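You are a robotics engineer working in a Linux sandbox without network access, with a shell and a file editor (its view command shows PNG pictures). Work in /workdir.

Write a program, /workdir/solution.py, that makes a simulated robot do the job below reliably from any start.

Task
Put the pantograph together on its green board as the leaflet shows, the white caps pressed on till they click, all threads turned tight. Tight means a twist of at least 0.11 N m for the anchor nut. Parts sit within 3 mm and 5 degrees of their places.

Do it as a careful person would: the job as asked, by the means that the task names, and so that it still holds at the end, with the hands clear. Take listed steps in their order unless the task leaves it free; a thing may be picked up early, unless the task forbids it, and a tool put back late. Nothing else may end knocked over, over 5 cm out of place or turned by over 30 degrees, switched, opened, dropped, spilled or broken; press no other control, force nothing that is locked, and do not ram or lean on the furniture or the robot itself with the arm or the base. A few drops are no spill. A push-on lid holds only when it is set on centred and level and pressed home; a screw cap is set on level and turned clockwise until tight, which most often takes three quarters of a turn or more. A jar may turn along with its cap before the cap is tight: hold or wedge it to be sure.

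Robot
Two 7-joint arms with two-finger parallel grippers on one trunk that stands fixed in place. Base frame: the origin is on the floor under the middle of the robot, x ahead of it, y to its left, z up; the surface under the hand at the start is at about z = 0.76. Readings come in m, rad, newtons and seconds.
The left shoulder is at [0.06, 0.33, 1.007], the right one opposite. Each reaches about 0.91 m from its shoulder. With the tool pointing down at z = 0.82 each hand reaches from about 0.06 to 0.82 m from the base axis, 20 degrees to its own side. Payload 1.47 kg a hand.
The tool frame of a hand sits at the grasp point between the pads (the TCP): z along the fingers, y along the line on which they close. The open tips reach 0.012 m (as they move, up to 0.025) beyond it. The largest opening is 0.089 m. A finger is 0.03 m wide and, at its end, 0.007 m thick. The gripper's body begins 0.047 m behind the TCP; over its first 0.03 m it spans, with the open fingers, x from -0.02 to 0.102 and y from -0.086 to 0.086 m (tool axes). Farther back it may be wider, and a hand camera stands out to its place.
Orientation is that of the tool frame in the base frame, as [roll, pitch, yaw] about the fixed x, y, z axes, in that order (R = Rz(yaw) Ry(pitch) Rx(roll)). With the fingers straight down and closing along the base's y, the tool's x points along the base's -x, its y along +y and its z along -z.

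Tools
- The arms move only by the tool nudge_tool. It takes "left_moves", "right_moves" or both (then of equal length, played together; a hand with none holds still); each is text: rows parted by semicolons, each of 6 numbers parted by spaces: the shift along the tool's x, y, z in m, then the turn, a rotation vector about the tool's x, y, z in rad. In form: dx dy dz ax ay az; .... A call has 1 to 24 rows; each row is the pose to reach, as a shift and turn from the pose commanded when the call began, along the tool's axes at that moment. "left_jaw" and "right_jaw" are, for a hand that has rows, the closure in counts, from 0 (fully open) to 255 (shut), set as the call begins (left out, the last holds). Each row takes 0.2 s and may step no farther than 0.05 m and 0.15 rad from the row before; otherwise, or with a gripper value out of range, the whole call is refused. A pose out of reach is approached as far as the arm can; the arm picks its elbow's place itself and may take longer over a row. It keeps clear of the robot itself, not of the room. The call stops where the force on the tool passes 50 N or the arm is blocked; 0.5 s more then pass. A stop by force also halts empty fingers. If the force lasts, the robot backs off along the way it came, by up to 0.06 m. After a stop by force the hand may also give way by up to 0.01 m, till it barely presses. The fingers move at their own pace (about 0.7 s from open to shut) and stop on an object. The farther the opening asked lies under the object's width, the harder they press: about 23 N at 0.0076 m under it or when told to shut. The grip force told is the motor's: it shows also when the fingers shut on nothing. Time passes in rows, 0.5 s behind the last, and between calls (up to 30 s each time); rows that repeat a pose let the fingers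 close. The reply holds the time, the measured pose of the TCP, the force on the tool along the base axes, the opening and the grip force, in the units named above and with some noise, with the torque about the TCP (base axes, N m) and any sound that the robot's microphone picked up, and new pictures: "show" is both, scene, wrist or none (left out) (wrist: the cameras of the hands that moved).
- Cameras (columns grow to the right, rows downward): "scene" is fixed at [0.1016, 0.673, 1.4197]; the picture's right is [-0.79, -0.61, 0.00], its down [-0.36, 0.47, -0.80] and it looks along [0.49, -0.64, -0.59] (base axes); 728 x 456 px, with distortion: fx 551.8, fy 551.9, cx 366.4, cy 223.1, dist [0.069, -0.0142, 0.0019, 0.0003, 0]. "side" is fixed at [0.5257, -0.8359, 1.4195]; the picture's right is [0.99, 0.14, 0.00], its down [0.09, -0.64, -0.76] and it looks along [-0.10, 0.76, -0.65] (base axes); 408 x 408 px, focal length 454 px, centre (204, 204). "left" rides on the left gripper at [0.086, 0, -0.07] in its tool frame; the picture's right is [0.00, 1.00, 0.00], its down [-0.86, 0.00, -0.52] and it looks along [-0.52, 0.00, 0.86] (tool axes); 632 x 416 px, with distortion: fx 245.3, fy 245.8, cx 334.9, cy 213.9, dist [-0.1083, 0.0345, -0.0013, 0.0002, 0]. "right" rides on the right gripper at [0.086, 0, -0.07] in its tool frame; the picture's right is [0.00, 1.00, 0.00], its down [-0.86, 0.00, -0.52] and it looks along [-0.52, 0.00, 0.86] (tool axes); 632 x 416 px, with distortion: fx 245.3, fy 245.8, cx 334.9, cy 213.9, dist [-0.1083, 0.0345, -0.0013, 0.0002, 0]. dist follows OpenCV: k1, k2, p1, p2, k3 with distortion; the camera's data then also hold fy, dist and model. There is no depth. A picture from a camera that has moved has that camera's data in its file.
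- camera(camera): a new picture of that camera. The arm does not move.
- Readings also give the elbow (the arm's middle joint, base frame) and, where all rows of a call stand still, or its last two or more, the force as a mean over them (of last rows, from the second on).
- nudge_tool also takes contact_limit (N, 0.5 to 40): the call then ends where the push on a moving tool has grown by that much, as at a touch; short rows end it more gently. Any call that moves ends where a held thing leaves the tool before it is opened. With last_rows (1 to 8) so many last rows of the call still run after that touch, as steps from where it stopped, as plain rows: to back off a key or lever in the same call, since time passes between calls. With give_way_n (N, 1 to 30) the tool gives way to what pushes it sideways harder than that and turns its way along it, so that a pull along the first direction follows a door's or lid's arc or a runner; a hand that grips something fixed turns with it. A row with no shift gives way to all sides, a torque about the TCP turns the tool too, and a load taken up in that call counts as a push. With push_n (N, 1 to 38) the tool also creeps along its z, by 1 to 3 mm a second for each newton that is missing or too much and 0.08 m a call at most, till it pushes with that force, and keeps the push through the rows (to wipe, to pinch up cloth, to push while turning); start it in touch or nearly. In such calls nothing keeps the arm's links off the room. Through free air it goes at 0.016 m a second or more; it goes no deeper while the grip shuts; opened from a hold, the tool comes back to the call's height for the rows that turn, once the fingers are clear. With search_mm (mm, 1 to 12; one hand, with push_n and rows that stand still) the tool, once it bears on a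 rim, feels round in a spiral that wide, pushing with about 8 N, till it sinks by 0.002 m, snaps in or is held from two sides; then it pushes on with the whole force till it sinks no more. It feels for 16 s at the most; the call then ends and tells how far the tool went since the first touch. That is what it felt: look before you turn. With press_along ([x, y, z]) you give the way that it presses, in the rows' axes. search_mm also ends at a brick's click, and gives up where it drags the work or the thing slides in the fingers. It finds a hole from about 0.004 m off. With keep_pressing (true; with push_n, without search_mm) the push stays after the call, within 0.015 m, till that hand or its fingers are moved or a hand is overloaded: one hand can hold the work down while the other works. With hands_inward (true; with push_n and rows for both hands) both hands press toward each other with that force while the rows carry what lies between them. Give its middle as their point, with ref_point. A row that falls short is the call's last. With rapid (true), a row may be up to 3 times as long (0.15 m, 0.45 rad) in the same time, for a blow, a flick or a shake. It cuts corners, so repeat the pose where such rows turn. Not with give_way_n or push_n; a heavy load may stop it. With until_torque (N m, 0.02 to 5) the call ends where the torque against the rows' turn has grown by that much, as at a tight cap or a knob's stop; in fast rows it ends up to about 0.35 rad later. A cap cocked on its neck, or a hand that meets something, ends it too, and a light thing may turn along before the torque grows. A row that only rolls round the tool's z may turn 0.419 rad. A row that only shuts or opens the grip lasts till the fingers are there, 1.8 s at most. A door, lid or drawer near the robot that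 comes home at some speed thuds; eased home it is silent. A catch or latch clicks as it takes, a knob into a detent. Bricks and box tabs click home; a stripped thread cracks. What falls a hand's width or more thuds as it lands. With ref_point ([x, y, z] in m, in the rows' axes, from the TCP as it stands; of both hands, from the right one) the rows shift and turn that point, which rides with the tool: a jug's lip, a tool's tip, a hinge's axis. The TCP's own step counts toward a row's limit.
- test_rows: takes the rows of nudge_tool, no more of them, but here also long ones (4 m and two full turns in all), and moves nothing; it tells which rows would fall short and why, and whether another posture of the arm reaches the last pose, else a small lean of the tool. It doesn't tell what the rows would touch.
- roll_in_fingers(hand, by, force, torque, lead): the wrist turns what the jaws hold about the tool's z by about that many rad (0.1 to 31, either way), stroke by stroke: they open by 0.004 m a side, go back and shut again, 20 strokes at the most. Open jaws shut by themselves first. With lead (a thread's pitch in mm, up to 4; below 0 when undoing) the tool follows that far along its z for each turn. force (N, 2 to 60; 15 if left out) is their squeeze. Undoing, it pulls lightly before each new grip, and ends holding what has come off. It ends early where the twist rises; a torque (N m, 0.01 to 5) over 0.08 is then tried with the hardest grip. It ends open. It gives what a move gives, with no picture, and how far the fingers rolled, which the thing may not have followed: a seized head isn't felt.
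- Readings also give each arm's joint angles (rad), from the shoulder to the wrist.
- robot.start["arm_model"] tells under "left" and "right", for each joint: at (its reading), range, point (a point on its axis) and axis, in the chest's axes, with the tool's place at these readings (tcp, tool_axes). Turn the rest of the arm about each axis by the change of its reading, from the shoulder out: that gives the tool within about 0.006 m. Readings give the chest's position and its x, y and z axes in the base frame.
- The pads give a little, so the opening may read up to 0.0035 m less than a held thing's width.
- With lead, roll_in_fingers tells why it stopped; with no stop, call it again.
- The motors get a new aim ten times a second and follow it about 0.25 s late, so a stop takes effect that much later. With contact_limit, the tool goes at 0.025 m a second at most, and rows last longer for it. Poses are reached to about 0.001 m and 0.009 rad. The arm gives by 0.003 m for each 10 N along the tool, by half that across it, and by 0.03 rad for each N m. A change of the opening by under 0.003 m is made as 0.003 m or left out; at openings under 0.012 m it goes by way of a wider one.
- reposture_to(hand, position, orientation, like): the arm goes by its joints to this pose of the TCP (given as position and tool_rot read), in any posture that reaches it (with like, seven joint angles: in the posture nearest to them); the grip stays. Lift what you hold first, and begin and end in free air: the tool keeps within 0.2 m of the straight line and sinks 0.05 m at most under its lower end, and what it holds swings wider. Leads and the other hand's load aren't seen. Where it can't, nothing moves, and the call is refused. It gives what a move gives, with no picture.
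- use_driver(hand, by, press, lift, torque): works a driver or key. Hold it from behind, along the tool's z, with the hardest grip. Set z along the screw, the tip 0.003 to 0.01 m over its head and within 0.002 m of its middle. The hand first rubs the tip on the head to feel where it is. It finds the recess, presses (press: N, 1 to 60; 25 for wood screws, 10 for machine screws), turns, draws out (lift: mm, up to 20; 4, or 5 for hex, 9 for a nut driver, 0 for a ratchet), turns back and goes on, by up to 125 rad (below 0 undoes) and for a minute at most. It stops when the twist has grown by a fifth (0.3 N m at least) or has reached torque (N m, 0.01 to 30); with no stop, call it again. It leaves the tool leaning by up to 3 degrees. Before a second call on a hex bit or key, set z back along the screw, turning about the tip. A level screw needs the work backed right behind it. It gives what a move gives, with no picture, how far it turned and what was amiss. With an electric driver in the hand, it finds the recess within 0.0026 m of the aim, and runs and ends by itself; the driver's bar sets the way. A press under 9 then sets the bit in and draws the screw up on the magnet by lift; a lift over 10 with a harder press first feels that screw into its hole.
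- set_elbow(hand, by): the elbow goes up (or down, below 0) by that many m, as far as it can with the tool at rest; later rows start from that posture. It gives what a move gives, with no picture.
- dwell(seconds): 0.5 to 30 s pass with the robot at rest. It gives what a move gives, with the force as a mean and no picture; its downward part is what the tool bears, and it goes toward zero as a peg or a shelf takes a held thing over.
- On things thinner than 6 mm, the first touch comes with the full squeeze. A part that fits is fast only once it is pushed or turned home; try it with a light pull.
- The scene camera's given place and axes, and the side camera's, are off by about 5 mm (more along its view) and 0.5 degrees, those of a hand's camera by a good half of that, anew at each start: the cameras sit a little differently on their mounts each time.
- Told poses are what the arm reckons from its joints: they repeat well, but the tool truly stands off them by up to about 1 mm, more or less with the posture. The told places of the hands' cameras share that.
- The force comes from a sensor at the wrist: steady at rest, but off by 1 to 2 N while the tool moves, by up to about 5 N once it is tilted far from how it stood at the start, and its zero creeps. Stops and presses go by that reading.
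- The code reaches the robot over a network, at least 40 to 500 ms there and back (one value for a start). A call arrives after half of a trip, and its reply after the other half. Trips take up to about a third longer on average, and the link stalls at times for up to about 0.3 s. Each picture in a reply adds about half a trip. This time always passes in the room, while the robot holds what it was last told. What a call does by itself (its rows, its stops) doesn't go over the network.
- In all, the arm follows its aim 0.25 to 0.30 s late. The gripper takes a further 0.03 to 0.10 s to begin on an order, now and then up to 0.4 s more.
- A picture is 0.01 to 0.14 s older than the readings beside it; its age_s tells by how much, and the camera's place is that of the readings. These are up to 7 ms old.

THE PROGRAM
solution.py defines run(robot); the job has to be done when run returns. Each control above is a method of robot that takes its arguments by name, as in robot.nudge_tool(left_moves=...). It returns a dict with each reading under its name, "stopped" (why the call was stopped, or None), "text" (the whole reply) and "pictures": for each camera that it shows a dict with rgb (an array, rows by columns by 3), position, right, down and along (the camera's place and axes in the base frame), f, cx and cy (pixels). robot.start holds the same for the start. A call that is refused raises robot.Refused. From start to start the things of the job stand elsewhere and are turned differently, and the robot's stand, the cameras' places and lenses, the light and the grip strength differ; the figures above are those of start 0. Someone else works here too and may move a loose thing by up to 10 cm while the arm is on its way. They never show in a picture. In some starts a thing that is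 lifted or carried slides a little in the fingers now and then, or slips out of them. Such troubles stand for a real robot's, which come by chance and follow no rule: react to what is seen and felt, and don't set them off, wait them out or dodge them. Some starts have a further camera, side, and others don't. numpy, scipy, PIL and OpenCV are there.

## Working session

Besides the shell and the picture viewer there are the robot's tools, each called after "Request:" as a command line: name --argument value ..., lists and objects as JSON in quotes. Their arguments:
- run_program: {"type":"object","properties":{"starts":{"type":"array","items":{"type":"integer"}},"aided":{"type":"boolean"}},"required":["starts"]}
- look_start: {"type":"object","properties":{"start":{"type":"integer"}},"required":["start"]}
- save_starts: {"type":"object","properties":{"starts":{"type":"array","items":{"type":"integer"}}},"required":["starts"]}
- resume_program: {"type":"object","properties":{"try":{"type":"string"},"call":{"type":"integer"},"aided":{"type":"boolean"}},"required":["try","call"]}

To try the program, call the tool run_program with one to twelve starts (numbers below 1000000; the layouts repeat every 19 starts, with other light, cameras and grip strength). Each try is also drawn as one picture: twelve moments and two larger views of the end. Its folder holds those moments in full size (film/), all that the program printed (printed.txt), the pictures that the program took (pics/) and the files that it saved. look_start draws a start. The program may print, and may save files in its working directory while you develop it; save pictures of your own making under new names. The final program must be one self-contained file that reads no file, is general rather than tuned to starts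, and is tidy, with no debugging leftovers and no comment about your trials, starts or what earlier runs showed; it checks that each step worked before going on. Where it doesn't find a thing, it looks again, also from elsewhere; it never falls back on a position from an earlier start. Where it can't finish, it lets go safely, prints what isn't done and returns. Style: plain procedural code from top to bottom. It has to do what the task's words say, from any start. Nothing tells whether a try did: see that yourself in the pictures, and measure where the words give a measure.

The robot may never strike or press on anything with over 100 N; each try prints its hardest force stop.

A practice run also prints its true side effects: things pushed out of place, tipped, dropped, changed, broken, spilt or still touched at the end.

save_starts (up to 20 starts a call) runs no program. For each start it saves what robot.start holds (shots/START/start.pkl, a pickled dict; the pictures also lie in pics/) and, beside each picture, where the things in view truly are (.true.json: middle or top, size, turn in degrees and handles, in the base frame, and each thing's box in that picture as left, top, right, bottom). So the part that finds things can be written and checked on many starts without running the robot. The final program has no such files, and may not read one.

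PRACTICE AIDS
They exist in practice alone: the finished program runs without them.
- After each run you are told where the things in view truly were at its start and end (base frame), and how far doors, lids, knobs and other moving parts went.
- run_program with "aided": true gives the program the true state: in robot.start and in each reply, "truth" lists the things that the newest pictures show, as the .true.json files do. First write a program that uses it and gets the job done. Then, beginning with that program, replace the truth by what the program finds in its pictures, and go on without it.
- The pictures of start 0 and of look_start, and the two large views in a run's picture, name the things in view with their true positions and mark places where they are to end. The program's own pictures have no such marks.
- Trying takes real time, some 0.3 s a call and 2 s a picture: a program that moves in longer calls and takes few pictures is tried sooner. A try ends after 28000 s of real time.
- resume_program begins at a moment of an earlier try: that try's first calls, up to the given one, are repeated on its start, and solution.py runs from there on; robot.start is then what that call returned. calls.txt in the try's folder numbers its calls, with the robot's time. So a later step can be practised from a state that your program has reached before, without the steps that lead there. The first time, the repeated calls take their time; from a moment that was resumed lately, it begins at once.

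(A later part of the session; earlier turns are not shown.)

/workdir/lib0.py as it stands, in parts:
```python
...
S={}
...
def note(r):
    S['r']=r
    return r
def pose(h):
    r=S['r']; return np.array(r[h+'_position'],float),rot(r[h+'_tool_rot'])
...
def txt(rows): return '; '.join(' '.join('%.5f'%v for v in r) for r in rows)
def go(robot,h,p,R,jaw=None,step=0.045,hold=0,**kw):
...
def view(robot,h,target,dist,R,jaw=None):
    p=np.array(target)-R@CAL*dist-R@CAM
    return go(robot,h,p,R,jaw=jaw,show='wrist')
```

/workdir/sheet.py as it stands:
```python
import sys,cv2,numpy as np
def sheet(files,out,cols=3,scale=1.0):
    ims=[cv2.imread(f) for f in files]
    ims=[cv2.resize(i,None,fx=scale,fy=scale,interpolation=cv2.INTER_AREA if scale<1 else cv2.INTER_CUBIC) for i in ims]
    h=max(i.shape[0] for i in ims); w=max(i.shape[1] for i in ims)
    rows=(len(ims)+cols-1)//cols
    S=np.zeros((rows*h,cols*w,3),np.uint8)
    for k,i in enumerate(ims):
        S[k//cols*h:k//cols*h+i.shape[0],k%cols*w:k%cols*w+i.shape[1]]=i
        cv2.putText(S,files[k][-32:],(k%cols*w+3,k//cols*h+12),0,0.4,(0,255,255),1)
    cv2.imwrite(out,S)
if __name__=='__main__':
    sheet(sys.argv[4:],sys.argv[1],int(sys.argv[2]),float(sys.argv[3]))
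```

View /workdir/v/a.png

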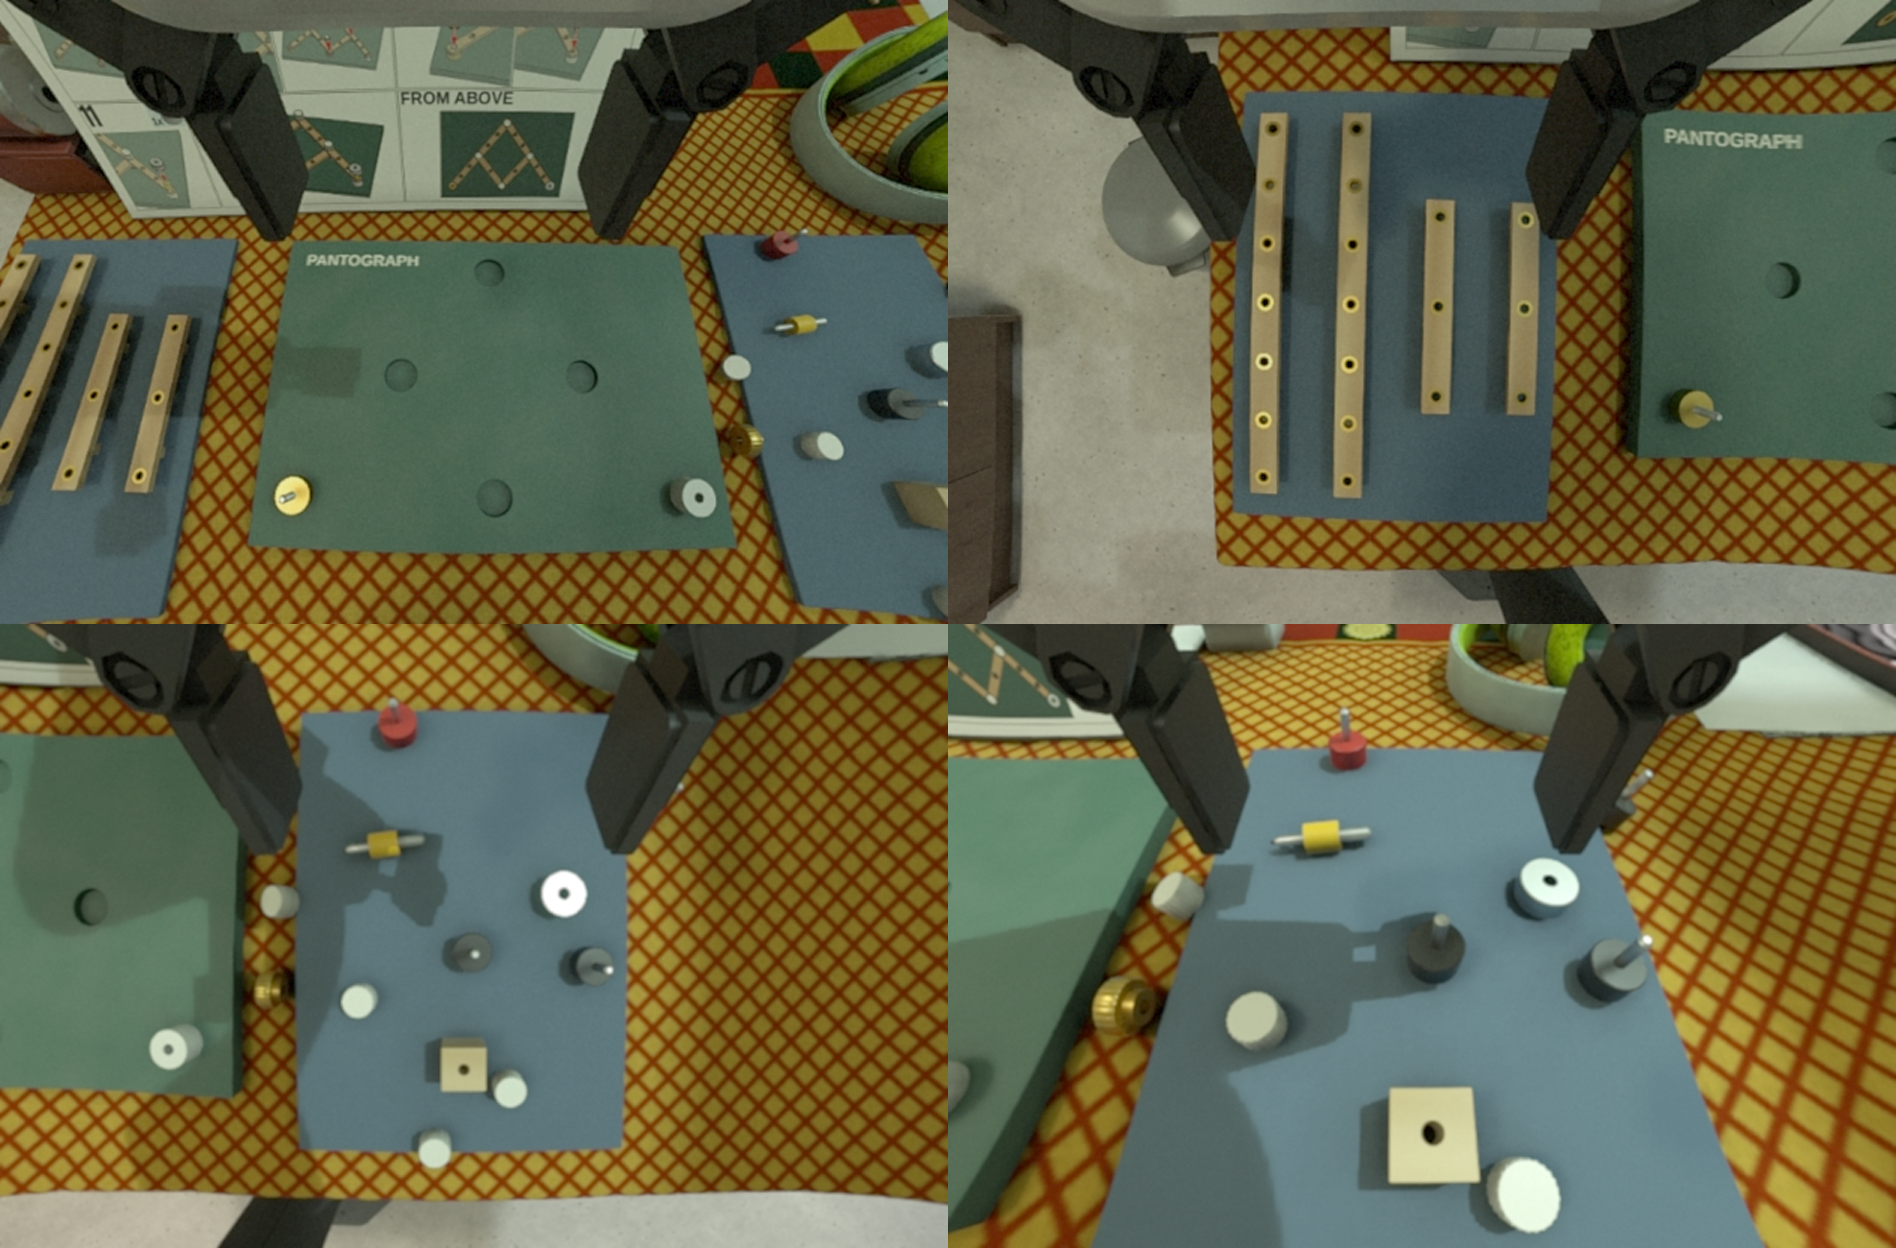

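```bash
cd /workdir; cat > kin.py <<'E'
import numpy as np, pickle
from scipy.spatial.transform import Rotation as Rot
def rodr(a,t):
    Kx=np.array([[0,-a[2],a[1]],[a[2],0,-a[0]],[-a[1],a[0],0]])
    return np.eye(3)+np.sin(t)*Kx+(1-np.cos(t))*Kx@Kx
def mk(st,h):
    m=st['arm_model'][h]; c=np.array(st['chest position'])
    ax=np.array(m['axis']); ax/=np.linalg.norm(ax,axis=1,keepdims=True)
    return dict(at=np.array(m['at']),lim=np.array(m['range']),pt=np.array(m['point'])+c,ax=ax,tcp=np.array(m['tcp'])+c,R=np.array(m['tool_axes']).T)
def fk(m,q):
    R=np.eye(3);t=np.zeros(3);P=[];A=[]
    for i in range(7):
        p=R@m['pt'][i]+t; a=R@m['ax'][i]; P.append(p);A.append(a)
        Ri=rodr(a,q[i]-m['at'][i]); R=Ri@R; t=Ri@(t-p)+p
    return R@m['tcp']+t,R@m['R'],np.array(P),np.array(A)
def ik(m,p,R,q,n=80):
    q=q.copy()
    for k in range(n):
        x,Q,P,A=fk(m,q)
        e=np.r_[p-x,0.3*Rot.from_matrix(R@Q.T).as_rotvec()]
        if np.linalg.norm(e)<1e-5: break
        J=np.r_[np.cross(A,x-P).T,0.3*A.T]
        dq=J.T@np.linalg.solve(J@J.T+1e-4*np.eye(6),e)
        dq*=min(1,0.3/np.abs(dq).max())
        q=np.clip(q+dq,m['lim'][:,0],m['lim'][:,1])
    return q,np.linalg.norm(e)
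E
python3 - <<'E'
from kin import *
np.set_printoptions(precision=4,suppress=True,linewidth=150)
for s in range(19):
    st=pickle.load(open(f'shots/{s}/start.pkl','rb'))
    print(s,st['left_joint angles'],st['right_joint angles'],st['pictures']['right']['cx'],st['pictures']['right']['dist'],st['pictures']['right']['rgb'].shape)
st=pickle.load(open('shots/0/start.pkl','rb'))
for h in('left','right'):
    m=mk(st,h)
    x,Q,P,A=fk(m,np.zeros(7)); print(h,x,'\n',Q,'\n',P,'\n',A)
m=mk(st,'right')
for lean in (0,10,20,30,45):
  for z in (0.78,0.82,0.9):
    q=np.array([0,0.3,0,1.5,0,1.2,0.])
    for r in np.arange(0.5,1,0.005):
        R=Rot.from_euler('y',-np.radians(lean)).as_matrix()@np.diag([1.,-1,-1])
        q2,e=ik(m,np.array([0.06+r,-0.33,z]),R,q)
        if e>1e-4: break
        q=q2
    print(lean,z,round(r-0.005,3),q)
E
```

```text
0 [0.494, -0.068, 0.047, 1.913, 0.003, 1.297, -2.602] [1.147, -0.742, -0.923, 2.25, -0.574, 1.424, -2.67] 334.9 [-0.1083  0.0345 -0.0013  0.0002  0.    ] (416, 632, 3)
1 [0.564, -0.105, 0.168, 1.859, 0.017, 1.384, -2.414] [-1.306, -0.344, 0.909, 2.126, 0.284, 1.246, 2.62] 334.9 [-0.1083  0.0345 -0.0013  0.0002  0.    ] (416, 632, 3)
2 [0.508, 0.003, 0.08, 1.876, -0.002, 1.26, -2.552] [1.293, -0.93, -0.658, 2.15, -0.524, 1.775, -2.398] 334.9 [-0.1083  0.0345 -0.0013  0.0002  0.    ] (416, 632, 3)
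3 [0.648, -0.106, 0.082, 1.787, 0.009, 1.463, -2.412] [-1.307, -0.375, 0.862, 2.162, 0.298, 1.243, 2.562] 334.9 [-0.1083  0.0345 -0.0013  0.0002  0.    ] (416, 632, 3)
4 [0.897, -0.316, -0.237, 2.075, -0.073, 1.374, -2.457] [1.138, -0.511, -0.901, 2.11, -0.4, 1.381, -2.756] 334.9 [-0.1083  0.0345 -0.0013  0.0002  0.    ] (416, 632, 3)
5 [0.695, -0.234, -0.031, 1.911, -0.009, 1.461, -2.477] [-1.119, -0.661, 0.822, 2.108, 0.468, 1.525, 2.705] 334.9 [-0.1083  0.0345 -0.0013  0.0002  0.    ] (416, 632, 3)
6 [0.883, -0.291, -0.213, 1.955, -0.063, 1.471, -2.459] [1.293, -0.824, -0.679, 2.112, -0.482, 1.709, -2.421] 334.9 [-0.1083  0.0345 -0.0013  0.0002  0.    ] (416, 632, 3)
7 [0.44, 0.094, 0.225, 1.693, -0.021, 1.358, -2.473] [-1.047, -0.307, 0.749, 1.958, 0.208, 1.414, 2.786] 334.9 [-0.1083  0.0345 -0.0013  0.0002  0.    ] (416, 632, 3)
8 [0.51, 0.007, 0.084, 1.88, 0.0, 1.255, -2.55] [-1.068, -0.688, 0.764, 2.255, 0.461, 1.438, 2.646] 334.9 [-0.1083  0.0345 -0.0013  0.0002  0.    ] (416, 632, 3)
9 [0.695, -0.211, -0.234, 2.117, -0.051, 1.23, -2.658] [1.375, -0.632, -0.829, 2.222, -0.459, 1.398, -2.403] 334.9 [-0.1083  0.0345 -0.0013  0.0002  0.    ] (416, 632, 3)
10 [0.578, -0.192, 0.099, 1.936, 0.017, 1.398, -2.473] [1.281, -0.785, -0.703, 2.166, -0.476, 1.62, -2.428] 334.9 [-0.1083  0.0345 -0.0013  0.0002  0.    ] (416, 632, 3)
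11 [0.637, -0.18, 0.052, 1.953, 0.01, 1.368, -2.456] [-1.112, -0.216, 0.714, 1.998, 0.148, 1.311, 2.697] 334.9 [-0.1083  0.0345 -0.0013  0.0002  0.    ] (416, 632, 3)
12 [0.485, 0.009, 0.112, 1.799, -0.002, 1.333, -2.545] [1.773, -0.527, -1.496, 1.864, -0.539, 1.354, -2.724] 334.9 [-0.1083  0.0345 -0.0013  0.0002  0.    ] (416, 632, 3)
13 [1.072, -0.447, -0.401, 2.1, -0.171, 1.459, -2.417] [1.358, -0.656, -0.735, 2.025, -0.424, 1.628, -2.429] 334.9 [-0.1083  0.0345 -0.0013  0.0002  0.    ] (416, 632, 3)
14 [1.777, -0.55, -1.271, 2.028, -0.539, 1.328, -2.445] [1.005, -0.421, -0.344, 2.021, -0.138, 1.518, -2.445] 334.9 [-0.1083  0.0345 -0.0013  0.0002  0.    ] (416, 632, 3)
15 [0.482, -0.096, 0.033, 2.03, 0.003, 1.208, -2.628] [1.379, -0.59, -0.838, 2.218, -0.436, 1.365, -2.414] 334.9 [-0.1083  0.0345 -0.0013  0.0002  0.    ] (416, 632, 3)
16 [0.682, -0.251, -0.25, 2.185, -0.066, 1.204, -2.677] [1.381, -0.576, -0.784, 2.065, -0.396, 1.513, -2.431] 334.9 [-0.1083  0.0345 -0.0013  0.0002  0.    ] (416, 632, 3)
17 [0.506, -0.009, 0.073, 1.897, 0.0, 1.253, -2.56] [-1.485, -0.396, 1.248, 1.979, 0.386, 1.312, 2.777] 334.9 [-0.1083  0.0345 -0.0013  0.0002  0.    ] (416, 632, 3)
18 [0.243, 0.201, 0.41, 1.564, -0.08, 1.395, -2.484] [-1.07, -0.705, 0.731, 2.246, 0.452, 1.475, 2.621] 334.9 [-0.1083  0.0345 -0.0013  0.0002  0.    ] (416, 632, 3)
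left [-0.0408  0.33    1.8893] 
 [[-1.      0.      0.0001]
 [-0.     -1.     -0.0001]
 [ 0.0001 -0.0001  1.    ]] 
 [[ 0.0601  0.3301  1.007 ]
 [ 0.0601  0.3301  1.007 ]
 [ 0.0601  0.3301  1.3   ]
 [ 0.1126  0.3301  1.3   ]
 [ 0.0352  0.33    1.6425]
 [ 0.0352  0.33    1.6425]
 [-0.0408  0.33    1.7395]] 
 [[ 0.      0.     -1.    ]
 [ 0.      1.      0.    ]
 [ 0.     -0.     -1.    ]
 [-0.0001  1.      0.    ]
 [ 0.      0.     -1.    ]
 [ 0.      1.      0.0001]
 [-0.0001  0.0001 -1.    ]]
right [-0.0409 -0.3298  1.8893] 
 [[-1.      0.0001 -0.0001]
 [-0.0001 -1.     -0.    ]
 [-0.0001 -0.      1.    ]] 
 [[ 0.0601 -0.3299  1.007 ]
 [ 0.0601 -0.3299  1.007 ]
 [ 0.0601 -0.3299  1.2999]
 [ 0.1126 -0.3299  1.3   ]
 [ 0.0351 -0.3299  1.6425]
 [ 0.0351 -0.3299  1.6425]
 [-0.0409 -0.3299  1.7395]] 
 [[ 0.      0.      1.    ]
 [-0.0001  1.      0.    ]
 [-0.      0.0001  1.    ]
 [ 0.      1.     -0.    ]
 [ 0.      0.0001  1.    ]
 [-0.0001  1.      0.    ]
 [-0.0001 -0.      1.    ]]
0 0.78 0.72 [-0.0002  1.2329 -0.0002  0.6397  0.0002  1.2691 -0.0003]
0 0.82 0.72 [-0.0003  1.2121 -0.0002  0.5639  0.0002  1.3656 -0.0003]
0 0.9 0.705 [-0.0002  1.0456 -0.0002  0.6385  0.0002  1.4576 -0.0003]
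10 0.78 0.765 [-0.0002  1.3119 -0.0002  0.5424  0.0003  1.1128 -0.0003]
10 0.82 0.765 [-0.0003  1.2983 -0.0003  0.4535  0.0003  1.2153 -0.0003]
10 0.9 0.755 [-0.0002  1.203  -0.0004  0.3998  0.0004  1.3641 -0.0003]
20 0.78 0.8 [-0.0002  1.2994 -0.0003  0.634   0.0005  0.8591 -0.0004]
20 0.82 0.8 [-0.0002  1.2364 -0.0003  0.6358  0.0005  0.9204 -0.0004]
20 0.9 0.795 [-0.0002  1.1514 -0.0003  0.5633  0.0004  1.0778 -0.0004]
30 0.78 0.835 [-0.0001  1.4088 -0.0007  0.5179  0.0011  0.6913 -0.0006]
30 0.82 0.835 [-0.0001  1.3055 -0.0007  0.5946  0.0011  0.7179 -0.0007]
30 0.9 0.83 [-0.0001  1.159  -0.0006  0.6356  0.0008  0.8235 -0.0006]
45 0.78 0.865 [-0.0001  1.4478 -0.0004  0.6049  0.0012  0.3035 -0.001 ]
45 0.82 0.87 [-0.0002  1.3791 -0.0001  0.6164  0.0008  0.3607 -0.0007]
45 0.9 0.875 [-0.0014  1.286   0.0034  0.559  -0.0042  0.5112  0.0011]
```

Request:
save_starts --starts '[19,20,21,22,23,24,25,26,27,28,29,30,31,32,33,34,35,36,37]'

```text
shots/19: start.pkl, pics/000_scene.true.json, pics/000_right.true.json, pics/000_left.true.json, pics/000_side.true.json
shots/20: start.pkl, pics/000_scene.true.json, pics/000_right.true.json, pics/000_left.true.json, pics/000_side.true.json
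shots/21: start.pkl, pics/000_scene.true.json, pics/000_right.true.json, pics/000_left.true.json, pics/000_side.true.json
shots/22: start.pkl, pics/000_scene.true.json, pics/000_right.true.json, pics/000_left.true.json, pics/000_side.true.json
shots/23: start.pkl, pics/000_scene.true.json, pics/000_right.true.json, pics/000_left.true.json, pics/000_side.true.json
shots/24: start.pkl, pics/000_scene.true.json, pics/000_right.true.json, pics/000_left.true.json, pics/000_side.true.json
shots/25: start.pkl, pics/000_scene.true.json, pics/000_right.true.json, pics/000_left.true.json, pics/000_side.true.json
shots/26: start.pkl, pics/000_scene.true.json, pics/000_right.true.json, pics/000_left.true.json, pics/000_side.true.json
shots/27: start.pkl, pics/000_scene.true.json, pics/000_right.true.json, pics/000_left.true.json, pics/000_side.true.json
shots/28: start.pkl, pics/000_scene.true.json, pics/000_right.true.json, pics/000_left.true.json, pics/000_side.true.json
shots/29: start.pkl, pics/000_scene.true.json, pics/000_right.true.json, pics/000_left.true.json, pics/000_side.true.json
shots/30: start.pkl, pics/000_scene.true.json, pics/000_right.true.json, pics/000_left.true.json, pics/000_side.true.json
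shots/31: start.pkl, pics/000_scene.true.json, pics/000_right.true.json, pics/000_left.true.json, pics/000_side.true.json
shots/32: start.pkl, pics/000_scene.true.json, pics/000_right.true.json, pics/000_left.true.json, pics/000_side.true.json
shots/33: start.pkl, pics/000_scene.true.json, pics/000_right.true.json, pics/000_left.true.json, pics/000_side.true.json
shots/34: start.pkl, pics/000_scene.true.json, pics/000_right.true.json, pics/000_left.true.json, pics/000_side.true.json
shots/35: start.pkl, pics/000_scene.true.json, pics/000_right.true.json, pics/000_left.true.json, pics/000_side.true.json
shots/36: start.pkl, pics/000_scene.true.json, pics/000_right.true.json, pics/000_left.true.json, pics/000_side.true.json
shots/37: start.pkl, pics/000_scene.true.json, pics/000_right.true.json, pics/000_left.true.json, pics/000_side.true.json
```

```bash
cd /workdir; python3 - <<'E'
import json,pickle,glob
for s in (0,19,1,20,5,24,18,37):
    T={}
    for f in glob.glob(f'shots/{s}/pics/*.true.json'):
        for t in json.load(open(f))['things']:
            T[(t['name'],tuple(t['centre']))]=t
    st=pickle.load(open(f'shots/{s}/start.pkl','rb'))
    print(s,st['left_position'],st['right_position'],list(st['pictures']), st['pictures']['left']['f'],st['pictures']['scene']['position'])
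    print('   ','; '.join(f"{t['name']} {t['centre']} y{t['yaw']:.0f} t{t['tilt']}" for k,t in sorted(T.items()) if t['name'] in('anchor nut','setting board','lead holder')))
for s in range(38):
    st=pickle.load(open(f'shots/{s}/start.pkl','rb'))
    print(s,len(st['pictures']),st['pictures']['right']['rgb'].reshape(-1,3).mean(0).round(),st['pictures']['left']['rgb'].reshape(-1,3).mean(0).round(),end=' | ')
E
python3 sheet.py v/a.png 4 0.75 shots/{0,1,2,3,19,20,21,22,4,5,6,18,23,24,25,37}/pics/000_right.png
```

```text
0 [0.4533, 0.0925, 1.0377] [0.4237, -0.3523, 1.0119] ['scene', 'right', 'left', 'side'] 245.3 [0.1016 0.673  1.4197]
    anchor nut [0.54, -0.209, 0.77] y-1 t90; lead holder [0.624, -0.274, 0.773] y8 t90; setting board [0.588, -0.025, 0.778] y-91 t0
19 [0.3876, 0.0539, 1.0892] [0.3888, -0.2514, 1.1074] ['scene', 'right', 'left', 'side'] 245.3 [ 0.2518 -0.7971  1.4394]
    anchor nut [0.54, -0.209, 0.77] y-1 t90; lead holder [0.624, -0.274, 0.773] y8 t90; setting board [0.588, -0.025, 0.778] y-91 t0
1 [0.3908, 0.0259, 1.0704] [0.4607, -0.4449, 1.0076] ['scene', 'right', 'left', 'side'] 245.3 [ 0.9355 -0.4634  1.6287]
    anchor nut [0.58, -0.401, 0.772] y179 t0; lead holder [0.433, -0.317, 0.771] y-82 t111; setting board [0.581, -0.076, 0.778] y-90 t0
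20 [0.4622, 0.0278, 1.0895] [0.4155, -0.488, 1.0406] ['scene', 'right', 'left', 'side'] 245.3 [ 0.1937 -0.0669  1.819 ]
    anchor nut [0.58, -0.401, 0.772] y179 t0; lead holder [0.433, -0.317, 0.771] y-82 t111; setting board [0.581, -0.076, 0.778] y-90 t0
5 [0.3839, 0.08, 1.0983] [0.4246, -0.3237, 1.0673] ['scene', 'right', 'left', 'side'] 245.3 [ 0.3566 -0.4932  1.6636]
    anchor nut [0.581, -0.287, 0.772] y-175 t0; lead holder [0.77, -0.343, 0.773] y-105 t90; setting board [0.676, -0.02, 0.778] y-91 t0
24 [0.4552, 0.0822, 1.038] [0.43, -0.2581, 1.0446] ['scene', 'right', 'left', 'side'] 245.3 [1.2026 0.0237 1.6079]
    anchor nut [0.581, -0.287, 0.772] y-175 t0; lead holder [0.77, -0.343, 0.773] y-105 t90; setting board [0.676, -0.02, 0.778] y-91 t0
18 [0.4988, 0.0279, 1.0534] [0.398, -0.3528, 1.0437] ['scene', 'right', 'left', 'side'] 245.3 [ 0.3185 -0.7085  1.4716]
    anchor nut [0.477, -0.392, 0.766] y-176 t0; lead holder [0.718, -0.325, 0.773] y176 t90; setting board [0.648, -0.033, 0.778] y85 t0
37 [0.3902, 0.0305, 1.0812] [0.3782, -0.2661, 1.1021] ['scene', 'right', 'left', 'side'] 245.3 [ 0.3355 -0.72    1.4646]
    anchor nut [0.477, -0.392, 0.766] y-176 t0; lead holder [0.718, -0.325, 0.773] y176 t90; setting board [0.648, -0.033, 0.778] y85 t0
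0 4 [77. 72. 48.] [70. 71. 51.] | 1 4 [77. 77. 54.] [88. 91. 73.] | 2 4 [78. 75. 53.] [69. 74. 53.] | 3 4 [79. 76. 51.] [74. 78. 61.] | 4 4 [99. 95. 69.] [97. 94. 72.] | 5 4 [80. 74. 52.] [99. 95. 70.] | 6 4 [85. 82. 57.] [82. 80. 57.] | 7 4 [90. 85. 57.] [81. 84. 62.] | 8 4 [79. 75. 51.] [78. 82. 61.] | 9 4 [88. 82. 55.] [69. 69. 49.] | 10 4 [80. 79. 56.] [79. 79. 60.] | 11 4 [87. 82. 55.] [85. 88. 66.] | 12 4 [83. 76. 48.] [73. 73. 53.] | 13 4 [73. 73. 53.] [67. 67. 50.] | 14 4 [81. 78. 56.] [74. 76. 57.] | 15 4 [75. 72. 46.] [63. 66. 46.] | 16 4 [111. 104.  76.] [100. 104.  83.] | 17 4 [106.  90.  53.] [78. 74. 53.] | 18 4 [74. 69. 48.] [70. 69. 49.] | 19 4 [82. 77. 58.] [80. 82. 64.] | 20 4 [85. 82. 59.] [84. 86. 65.] | 21 4 [103.  94.  61.] [86. 89. 65.] | 22 4 [77. 74. 48.] [74. 73. 52.] | 23 4 [72. 73. 55.] [92. 94. 72.] | 24 4 [76. 76. 61.] [76. 73. 54.] | 25 4 [89. 83. 56.] [79. 77. 57.] | 26 4 [94. 90. 65.] [92. 90. 65.] | 27 4 [75. 70. 47.] [77. 77. 56.] | 28 4 [67. 63. 42.] [66. 63. 43.] | 29 4 [89. 81. 53.] [87. 87. 65.] | 30 4 [72. 69. 46.] [85. 85. 62.] | 31 4 [77. 74. 51.] [81. 86. 66.] | 32 4 [75. 73. 54.] [74. 75. 57.] | 33 4 [77. 78. 58.] [75. 73. 54.] | 34 4 [89. 86. 58.] [79. 81. 58.] | 35 4 [92. 88. 62.] [84. 86. 64.] | 36 4 [83. 80. 50.] [79. 82. 57.] | 37 4 [83. 81. 63.] [74. 73. 57.] | 
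```

View /workdir/v/a.png

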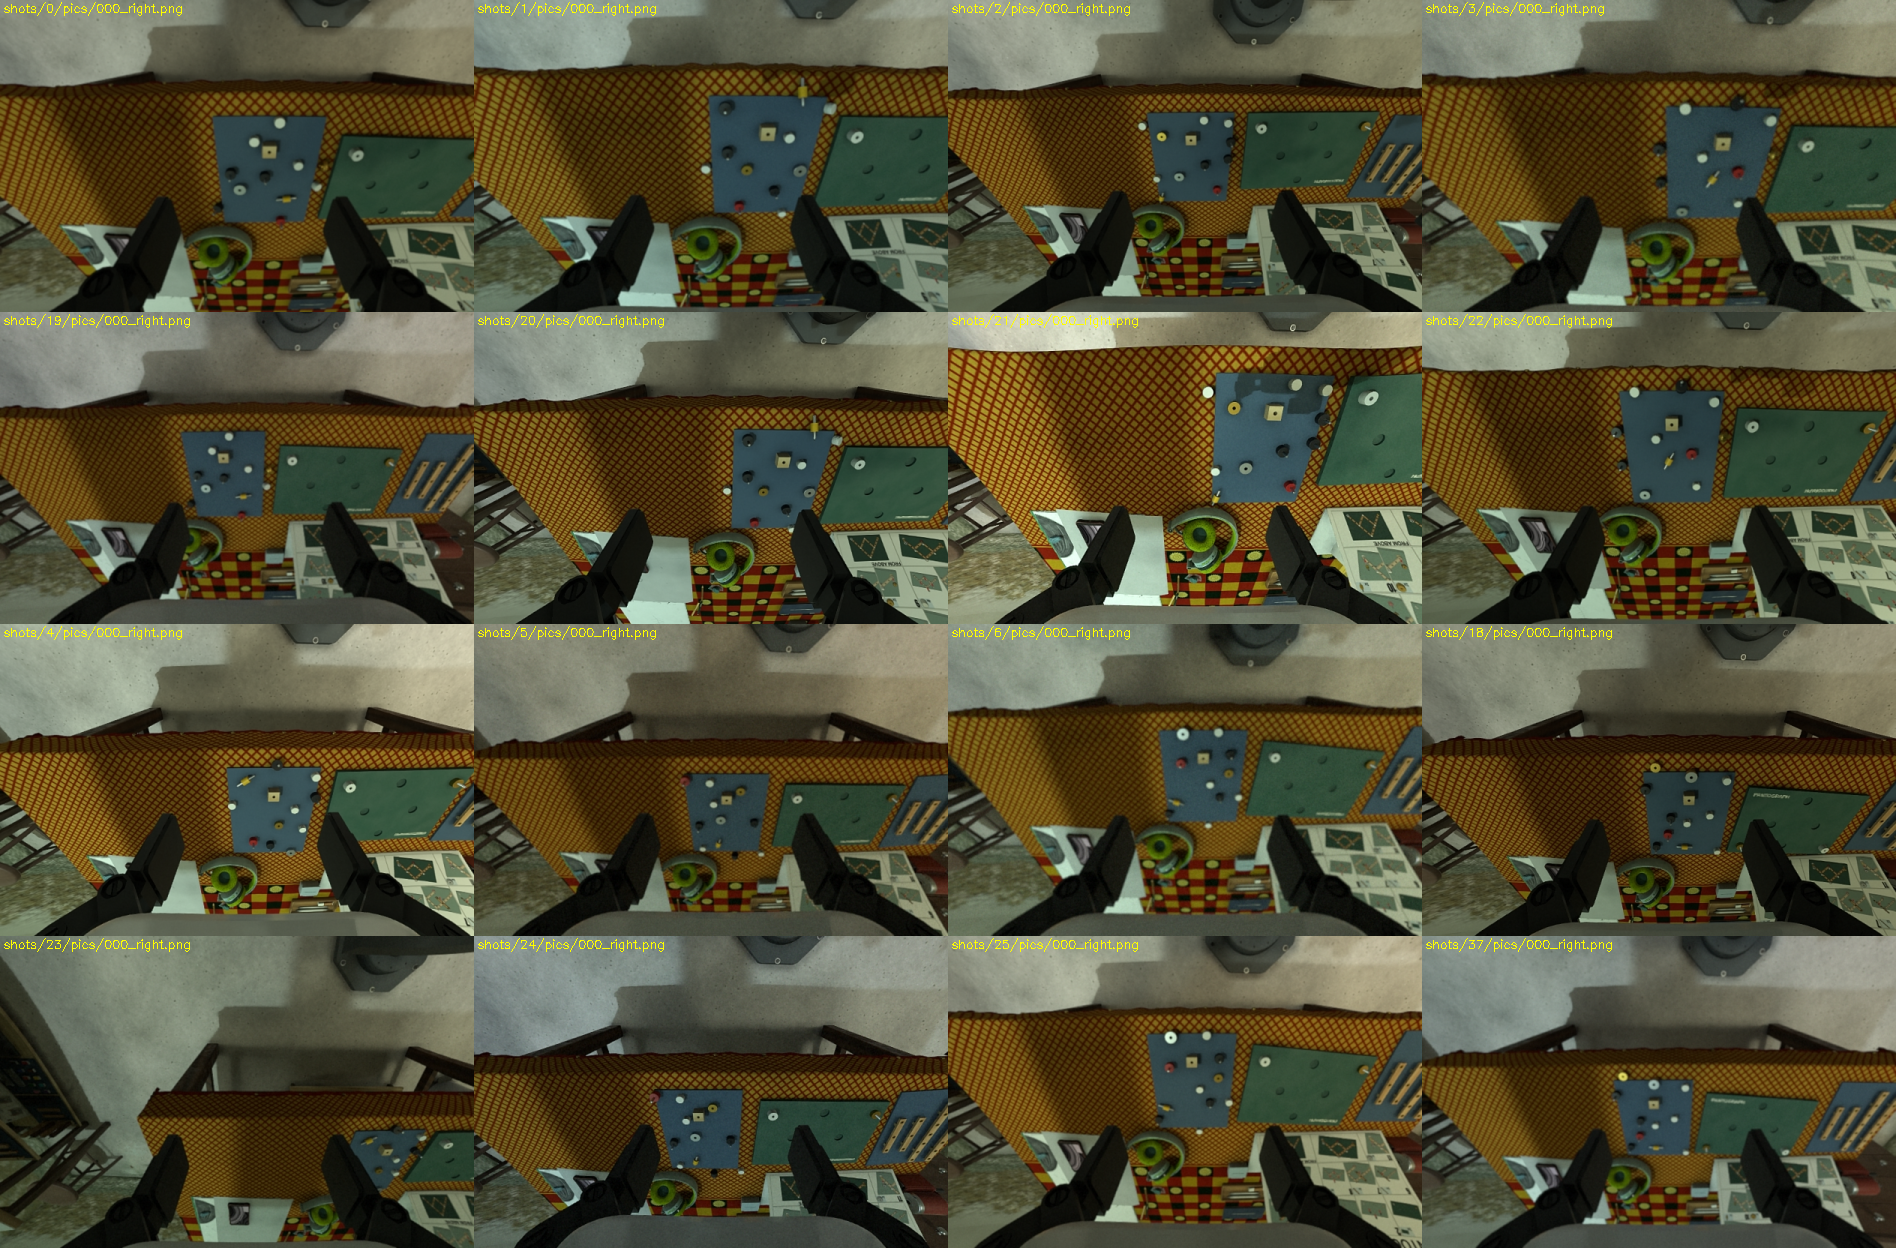

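```bash
cd /workdir; python3 - <<'E'
from geo import *
np.set_printoptions(precision=4,suppress=True,linewidth=150)
for s in (0,1,2,3,4,19,20,21,23,24):
    st=pickle.load(open(f'shots/{s}/start.pkl','rb'))
    for h in ('left','right'):
        p=st['pictures'][h]; R=Rot.from_euler('xyz',st[h+'_tool_rot']).as_matrix()
        print(s,h[0],R.T@(p['position']-st[h+'_position']),R.T@p['along'],R.T@p['right'],end='  ')
    print()
E
cat lib0.py > solution.py; cat >> solution.py <<'E'
import time
LOG=[]
def keep(tag,r):
    LOG.append((tag,{k:v for k,v in r.items()}))
def roll0(robot,h):
    q7=S['r'][h+'_joint angles'][6]
    n=int(abs(q7)/0.4)+1
    sg=1 if h=='left' else 1
    print(h,q7)
    r=note(robot.nudge_tool(**{h+'_moves':txt([[0,0,0,0,0,q7*(k+1)/n] for k in range(n)])}))
    print(r[h+'_joint angles'],r[h+'_tool_rot'],r['stopped'])
def ori(head,lean=0,roll=0):
    return Rot.from_euler('z',head).as_matrix()@Rot.from_euler('y',-lean).as_matrix()@Rot.from_euler('z',roll).as_matrix()@np.diag([1.,-1,-1])
def run(robot):
    t0=time.time()
    note(robot.start)
    roll0(robot,'left'); roll0(robot,'right')
    h='right'
    go(robot,h,[0.55,-0.3,0.86],ori(0))
    print(time.time()-t0)
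    # small steps
    p0,R0=pose(h)
    for d in ([0,0,0],[0.0003,0,0],[0.0003,0,0],[0.0003,0,0],[0.0003,0,0],[-0.0003,0,0],[-0.0003,0,0],[-0.0003,0,0],[-0.0003,0,0],[0,0.0003,0],[0,0.0003,0],[0,0.0003,0],[0,0.0003,0],[0,-0.0003,0],[0,-0.0003,0],[0,-0.0003,0],[0,-0.0003,0],[0,0,0.0003],[0,0,0.0003],[0,0,0.0003],[0,0,-0.0003],[0,0,-0.0003],[0,0,-0.0003],[0.005,0,0],[-0.005,0,0],[0,0.005,0],[0,-0.005,0],[0,0,0.005],[0,0,-0.005],[0,0,0],[0,0,0]):
        r=note(robot.nudge_tool(right_moves=txt([list(d)+[0,0,0]])))
        p,R=pose(h)
        print(d,r['time_s'],np.round(R0.T@(p-p0)*1000,2),np.round(Rot.from_matrix(R0.T@R).as_rotvec()*1000,1),r['right_wrist_force'])
    for d in (0.003,0.003,0.003,-0.003,-0.003,-0.003):
        r=note(robot.nudge_tool(right_moves=txt([[0,0,0,0,0,d]])))
        p,R=pose(h)
        print(d,r['time_s'],np.round(R0.T@(p-p0)*1000,2),np.round(Rot.from_matrix(R0.T@R).as_rotvec()*1000,1))
    print(time.time()-t0)
    for j in (0,64,128,160,190,210,230,255,0):
        r=note(robot.nudge_tool(right_moves='0 0 0 0 0 0',right_jaw=j,show='wrist')); keep('jaw%d'%j,r)
        print(j,r['time_s'],r['right_grip_width'],r['right_gripper_force'])
    print(time.time()-t0)
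    for ro in (-2,-1,0,1,2):
        keep('cal',go(robot,h,[0.55,-0.3,0.87],ori(0,0,ro),show='wrist'))
    for hd,le in ((1,0.5),(0,0.5),(-1,0.5)):
        keep('cal',view(robot,h,[0.55,-0.3,0.77],0.17,ori(hd,le)))
    print(time.time()-t0)
    for nm,t in (('foot',[0.563,-0.325,0.78]),('lead',[0.624,-0.274,0.773]),('nut',[0.54,-0.209,0.77]),('ring',[0.596,-0.377,0.771]),('cap',[0.535,-0.261,0.772])):
        for hd,le in ((1.2,0),(0,0),(-1.2,0)):
            keep(nm,go(robot,h,np.array(t)+[0,0,0.035],ori(hd,le),show='wrist'))
    go(robot,h,[0.45,-0.4,0.95],ori(0))
    h='left'
    for ro in (-2,-1,0,1,2):
        keep('cal',go(robot,h,[0.55,0.0,0.87],ori(-0.5,0,ro),show='wrist'))
    for hd,le in ((0.5,0.5),(-0.5,0.5),(-1.5,0.5)):
        keep('cal',view(robot,h,[0.58,-0.02,0.77],0.17,ori(hd,le)))
    for nm,t in (('anchor',[0.51,0.105,0.785]),('recess',[0.59,0.04,0.775]),('bar',[0.575,0.263,0.776]),('bar',[0.577,0.313,0.776])):
        for hd,le in ((1.2,0),(0,0),(-1.2,0)):
            keep(nm,go(robot,h,np.array(t)+[0,0,0.035],ori(hd,le),show='wrist'))
    print(time.time()-t0)
    pickle.dump(LOG,open('log.pkl','wb'))
E
```

```text
0 l [ 0.0856  0.     -0.0701] [-0.5174  0.0012  0.8558] [ 0.0002  1.     -0.0012]  0 r [ 0.0862  0.0005 -0.0704] [-0.5173  0.001   0.8558] [-0.001   1.     -0.0018]  
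1 l [ 0.0865 -0.0005 -0.07  ] [-0.5165 -0.0007  0.8562] [-0.001   1.      0.0003]  1 r [ 0.086  -0.0002 -0.0701] [-0.5179 -0.0004  0.8555] [-0.0008  1.     -0.0001]  
2 l [ 0.0859 -0.0003 -0.07  ] [-0.5168 -0.0005  0.8561] [-0.0018  1.     -0.0004]  2 r [ 0.0859  0.0003 -0.0703] [-0.5166 -0.0016  0.8562] [-0.0013  1.      0.001 ]  
3 l [ 0.0858 -0.0009 -0.0699] [-0.518   0.0001  0.8553] [0.0009 1.     0.0005]  3 r [ 0.0858  0.0004 -0.0703] [-0.5185 -0.0001  0.855 ] [-0.0004  1.      0.    ]  
4 l [ 0.0867 -0.0003 -0.0704] [-0.5163 -0.0003  0.8564] [0.0014 1.     0.0011]  4 r [ 0.0861 -0.0002 -0.0701] [-0.5173 -0.0005  0.8558] [-0.0006  1.      0.0003]  
19 l [ 0.0864 -0.0007 -0.0696] [-0.5169  0.0001  0.856 ] [-0.0002  1.     -0.0002]  19 r [ 0.0857  0.     -0.0707] [-0.5161 -0.0001  0.8566] [-0.0002  1.      0.    ]  
20 l [ 0.0861  0.0004 -0.07  ] [-0.5174 -0.001   0.8558] [-0.0002  1.      0.0011]  20 r [ 0.0864  0.0005 -0.0701] [-0.518  -0.0019  0.8554] [-0.0014  1.      0.0013]  
21 l [ 0.087  -0.0004 -0.0698] [-0.5169  0.0008  0.856 ] [ 0.001   1.     -0.0003]  21 r [ 0.0861 -0.0002 -0.0705] [-0.5163 -0.0007  0.8565] [-0.0011  1.      0.0002]  
23 l [ 0.0865  0.0003 -0.07  ] [-0.5182 -0.0007  0.8553] [-0.0012  1.      0.    ]  23 r [ 0.0867 -0.0003 -0.0705] [-0.5168  0.0002  0.8561] [-0.0004  1.     -0.0005]  
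24 l [ 0.0856 -0.     -0.0701] [-0.5169 -0.0013  0.856 ] [-0.0006  1.      0.0012]  24 r [ 0.0862  0.0003 -0.0703] [-0.5186 -0.0009  0.855 ] [-0.0004  1.      0.0007]  
```

Request:
run_program --starts '[0]'

```text
start 0: the program ran to its end; ended at 178 s after 93 calls; force stops 0; side effects: none; picture: runs/004_start0/film.png
truly, at the start (base frame, m): setting board middle [0.588, -0.025, 0.778], turned -91.0 degrees; pivot foot middle [0.654, -0.432, 0.778], turned 52.0 degrees; pivot foot middle [0.555, -0.394, 0.782], turned -88.0 degrees; pivot foot middle [0.563, -0.325, 0.782], turned 91.0 degrees; tracer foot middle [0.695, -0.282, 0.782], turned 74.0 degrees; long arm middle [0.579, 0.363, 0.776], turned -2.0 degrees; long arm middle [0.577, 0.313, 0.776], turned -2.0 degrees; short arm middle [0.576, 0.263, 0.776], turned -2.0 degrees; short arm middle [0.575, 0.213, 0.776], turned -2.0 degrees; lead holder middle [0.624, -0.274, 0.773], turned 8.0 degrees; ring weight middle [0.596, -0.377, 0.771], turned 175.0 degrees; pivot cap middle [0.592, -0.213, 0.77], turned 93.0 degrees; pivot cap middle [0.448, -0.304, 0.772], turned 22.0 degrees; pivot cap middle [0.535, -0.261, 0.772], turned 90.0 degrees; pivot cap middle [0.484, -0.347, 0.772], turned 88.0 degrees; anchor nut middle [0.54, -0.209, 0.77], turned -1.0 degrees
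truly, at the end (base frame, m): setting board middle [0.588, -0.025, 0.778], turned -91.0 degrees; pivot foot middle [0.654, -0.432, 0.778], turned 52.0 degrees; pivot foot middle [0.569, -0.349, 0.782], turned -85.0 degrees; pivot foot middle [0.593, -0.327, 0.777], turned 59.0 degrees; tracer foot middle [0.695, -0.282, 0.782], turned 74.0 degrees; long arm middle [0.579, 0.363, 0.776], turned -2.0 degrees; long arm middle [0.577, 0.313, 0.776], turned -2.0 degrees; short arm middle [0.576, 0.263, 0.776], turned -2.0 degrees; short arm middle [0.575, 0.213, 0.776], turned -2.0 degrees; lead holder middle [0.616, -0.275, 0.773], turned 8.0 degrees; ring weight middle [0.596, -0.377, 0.771], turned 175.0 degrees; pivot cap middle [0.592, -0.213, 0.77], turned 93.0 degrees; pivot cap middle [0.448, -0.304, 0.772], turned 22.0 degrees; pivot cap middle [0.535, -0.261, 0.772], turned 90.0 degrees; pivot cap middle [0.484, -0.347, 0.772], turned 88.0 degrees; anchor nut middle [0.54, -0.209, 0.77], turned -1.0 degrees
.5 err [-0.9 -0.5  0.6] [-0.0048 -0.0041  0.003 ] F [0.1, -0.1, -0.3] w 0.0888 None
right t 103.1 err [ 0.3  0.4 -0.2] [-0.0016  0.002  -0.004 ] F [0.1, 0.3, 0.0] w 0.0888 None
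right t 105.7 err [0.3 0.3 0.2] [0.0013 0.0022 0.001 ] F [-0.2, 0.2, -0.1] w 0.0888 None
right t 110.1 err [0.3 0.1 0.4] [ 0.0013 -0.0022  0.003 ] F [0.0, -0.1, 0.0] w 0.0888 None
right t 112.7 err [-0.2 -0.2 -0.3] [-0.0016  0.002  -0.007 ] F [0.0, 0.0, -0.2] w 0.0888 None
right t 115.3 err [-0.3 -0.2 -0.4] [0.0013 0.0022 0.001 ] F [0.0, 0.2, -0.1] w 0.0888 None
right t 118.1 err [-0.4 -0.3 -0.3] [ 0.0006 -0.005   0.003 ] F [0.1, 0.0, -0.4] w 0.0888 None
left t 121.6 err [1.6 0.4 0.8] [-0.0023 -0.008   0.002 ] F [-0.2, 0.5, 0.4] w 0.0888 None
left t 124.0 err [-0.7 -0.5 -0.3] [0.0017 0.0037 0.004 ] F [-0.2, 0.3, 0.0] w 0.0888 None
left t 126.5 err [-0.2  0.3 -0.4] [-0.0004  0.0025  0.001 ] F [0.0, 0.5, -0.1] w 0.0888 None
left t 128.9 err [ 0.   0.5 -0.2] [ 0.0005  0.0003 -0.001 ] F [-0.3, 0.3, -0.2] w 0.0888 None
left t 131.3 err [ 0.1 -0.6  0.1] [-0.0031 -0.0014 -0.001 ] F [-0.1, 0.4, 0.1] w 0.0888 None
left t 133.8 err [-0.  -0.3  0. ] [ 0.0023  0.0024 -0.0043] F [-0.2, 0.4, 0.2] w 0.0888 None
left t 136.3 err [-0.   0.3  0.5] [ 0.0032 -0.0006  0.0007] F [-0.1, 0.5, 0.1] w 0.0888 None
left t 138.7 err [-0.2  0.7 -0.1] [-0.0078 -0.0037 -0.0013] F [-0.3, 0.4, 0.1] w 0.0888 None
left t 143.5 err [ 0.2 -0.5  0.6] [0.0024 0.0008 0.004 ] F [-0.2, 0.7, -0.1] w 0.0888 None
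left t 146.1 err [-0.7  0.  -0.6] [ 0.0016  0.002  -0.004 ] F [-0.1, 0.9, 0.3] w 0.0888 None
left t 148.7 err [ 0.5 -0.3  0.7] [ 0.0013 -0.0033  0.004 ] F [-0.2, 0.4, 0.1] w 0.0888 None
left t 153.1 err [-0.4  0.4 -0.9] [ 0.0005  0.0069 -0.003 ] F [0.0, 0.7, 0.2] w 0.0888 None
left t 155.7 err [0.6 0.5 0.1] [ 0.0016 -0.004   0.002 ] F [-0.4, 0.5, 0.1] w 0.0888 None
left t 158.4 err [ 0.  -1.1  0.2] [ 0.0022 -0.003   0.001 ] F [0.0, 0.4, -0.1] w 0.0888 None
left t 162.8 err [-0.1  0.  -0.6] [-0.0071  0.0011 -0.001 ] F [0.2, 0.4, 0.0] w 0.0888 None
left t 165.4 err [ 0.3  0.2 -0.2] [ 0.0006  0.004  -0.    ] F [-0.1, 0.5, 0.0] w 0.0888 None
left t 168.0 err [ 0.2  0.4 -0.7] [ 0.0048 -0.0041  0.001 ] F [0.0, 0.3, 0.0] w 0.0888 None
left t 172.5 err [-0.7  0.3  0.7] [-0.0078 -0.0008 -0.003 ] F [-0.1, 0.3, 0.1] w 0.0888 None
left t 175.2 err [ 0.6  0.2 -0.2] [ 0.0016 -0.     -0.002 ] F [0.0, 0.2, 0.0] w 0.0888 None
left t 177.8 err [-0.1 -0.7 -0.4] [ 0.0032 -0.0026  0.003 ] F [-0.2, 0.3, 0.1] w 0.0888 None
59.98314714431763
```

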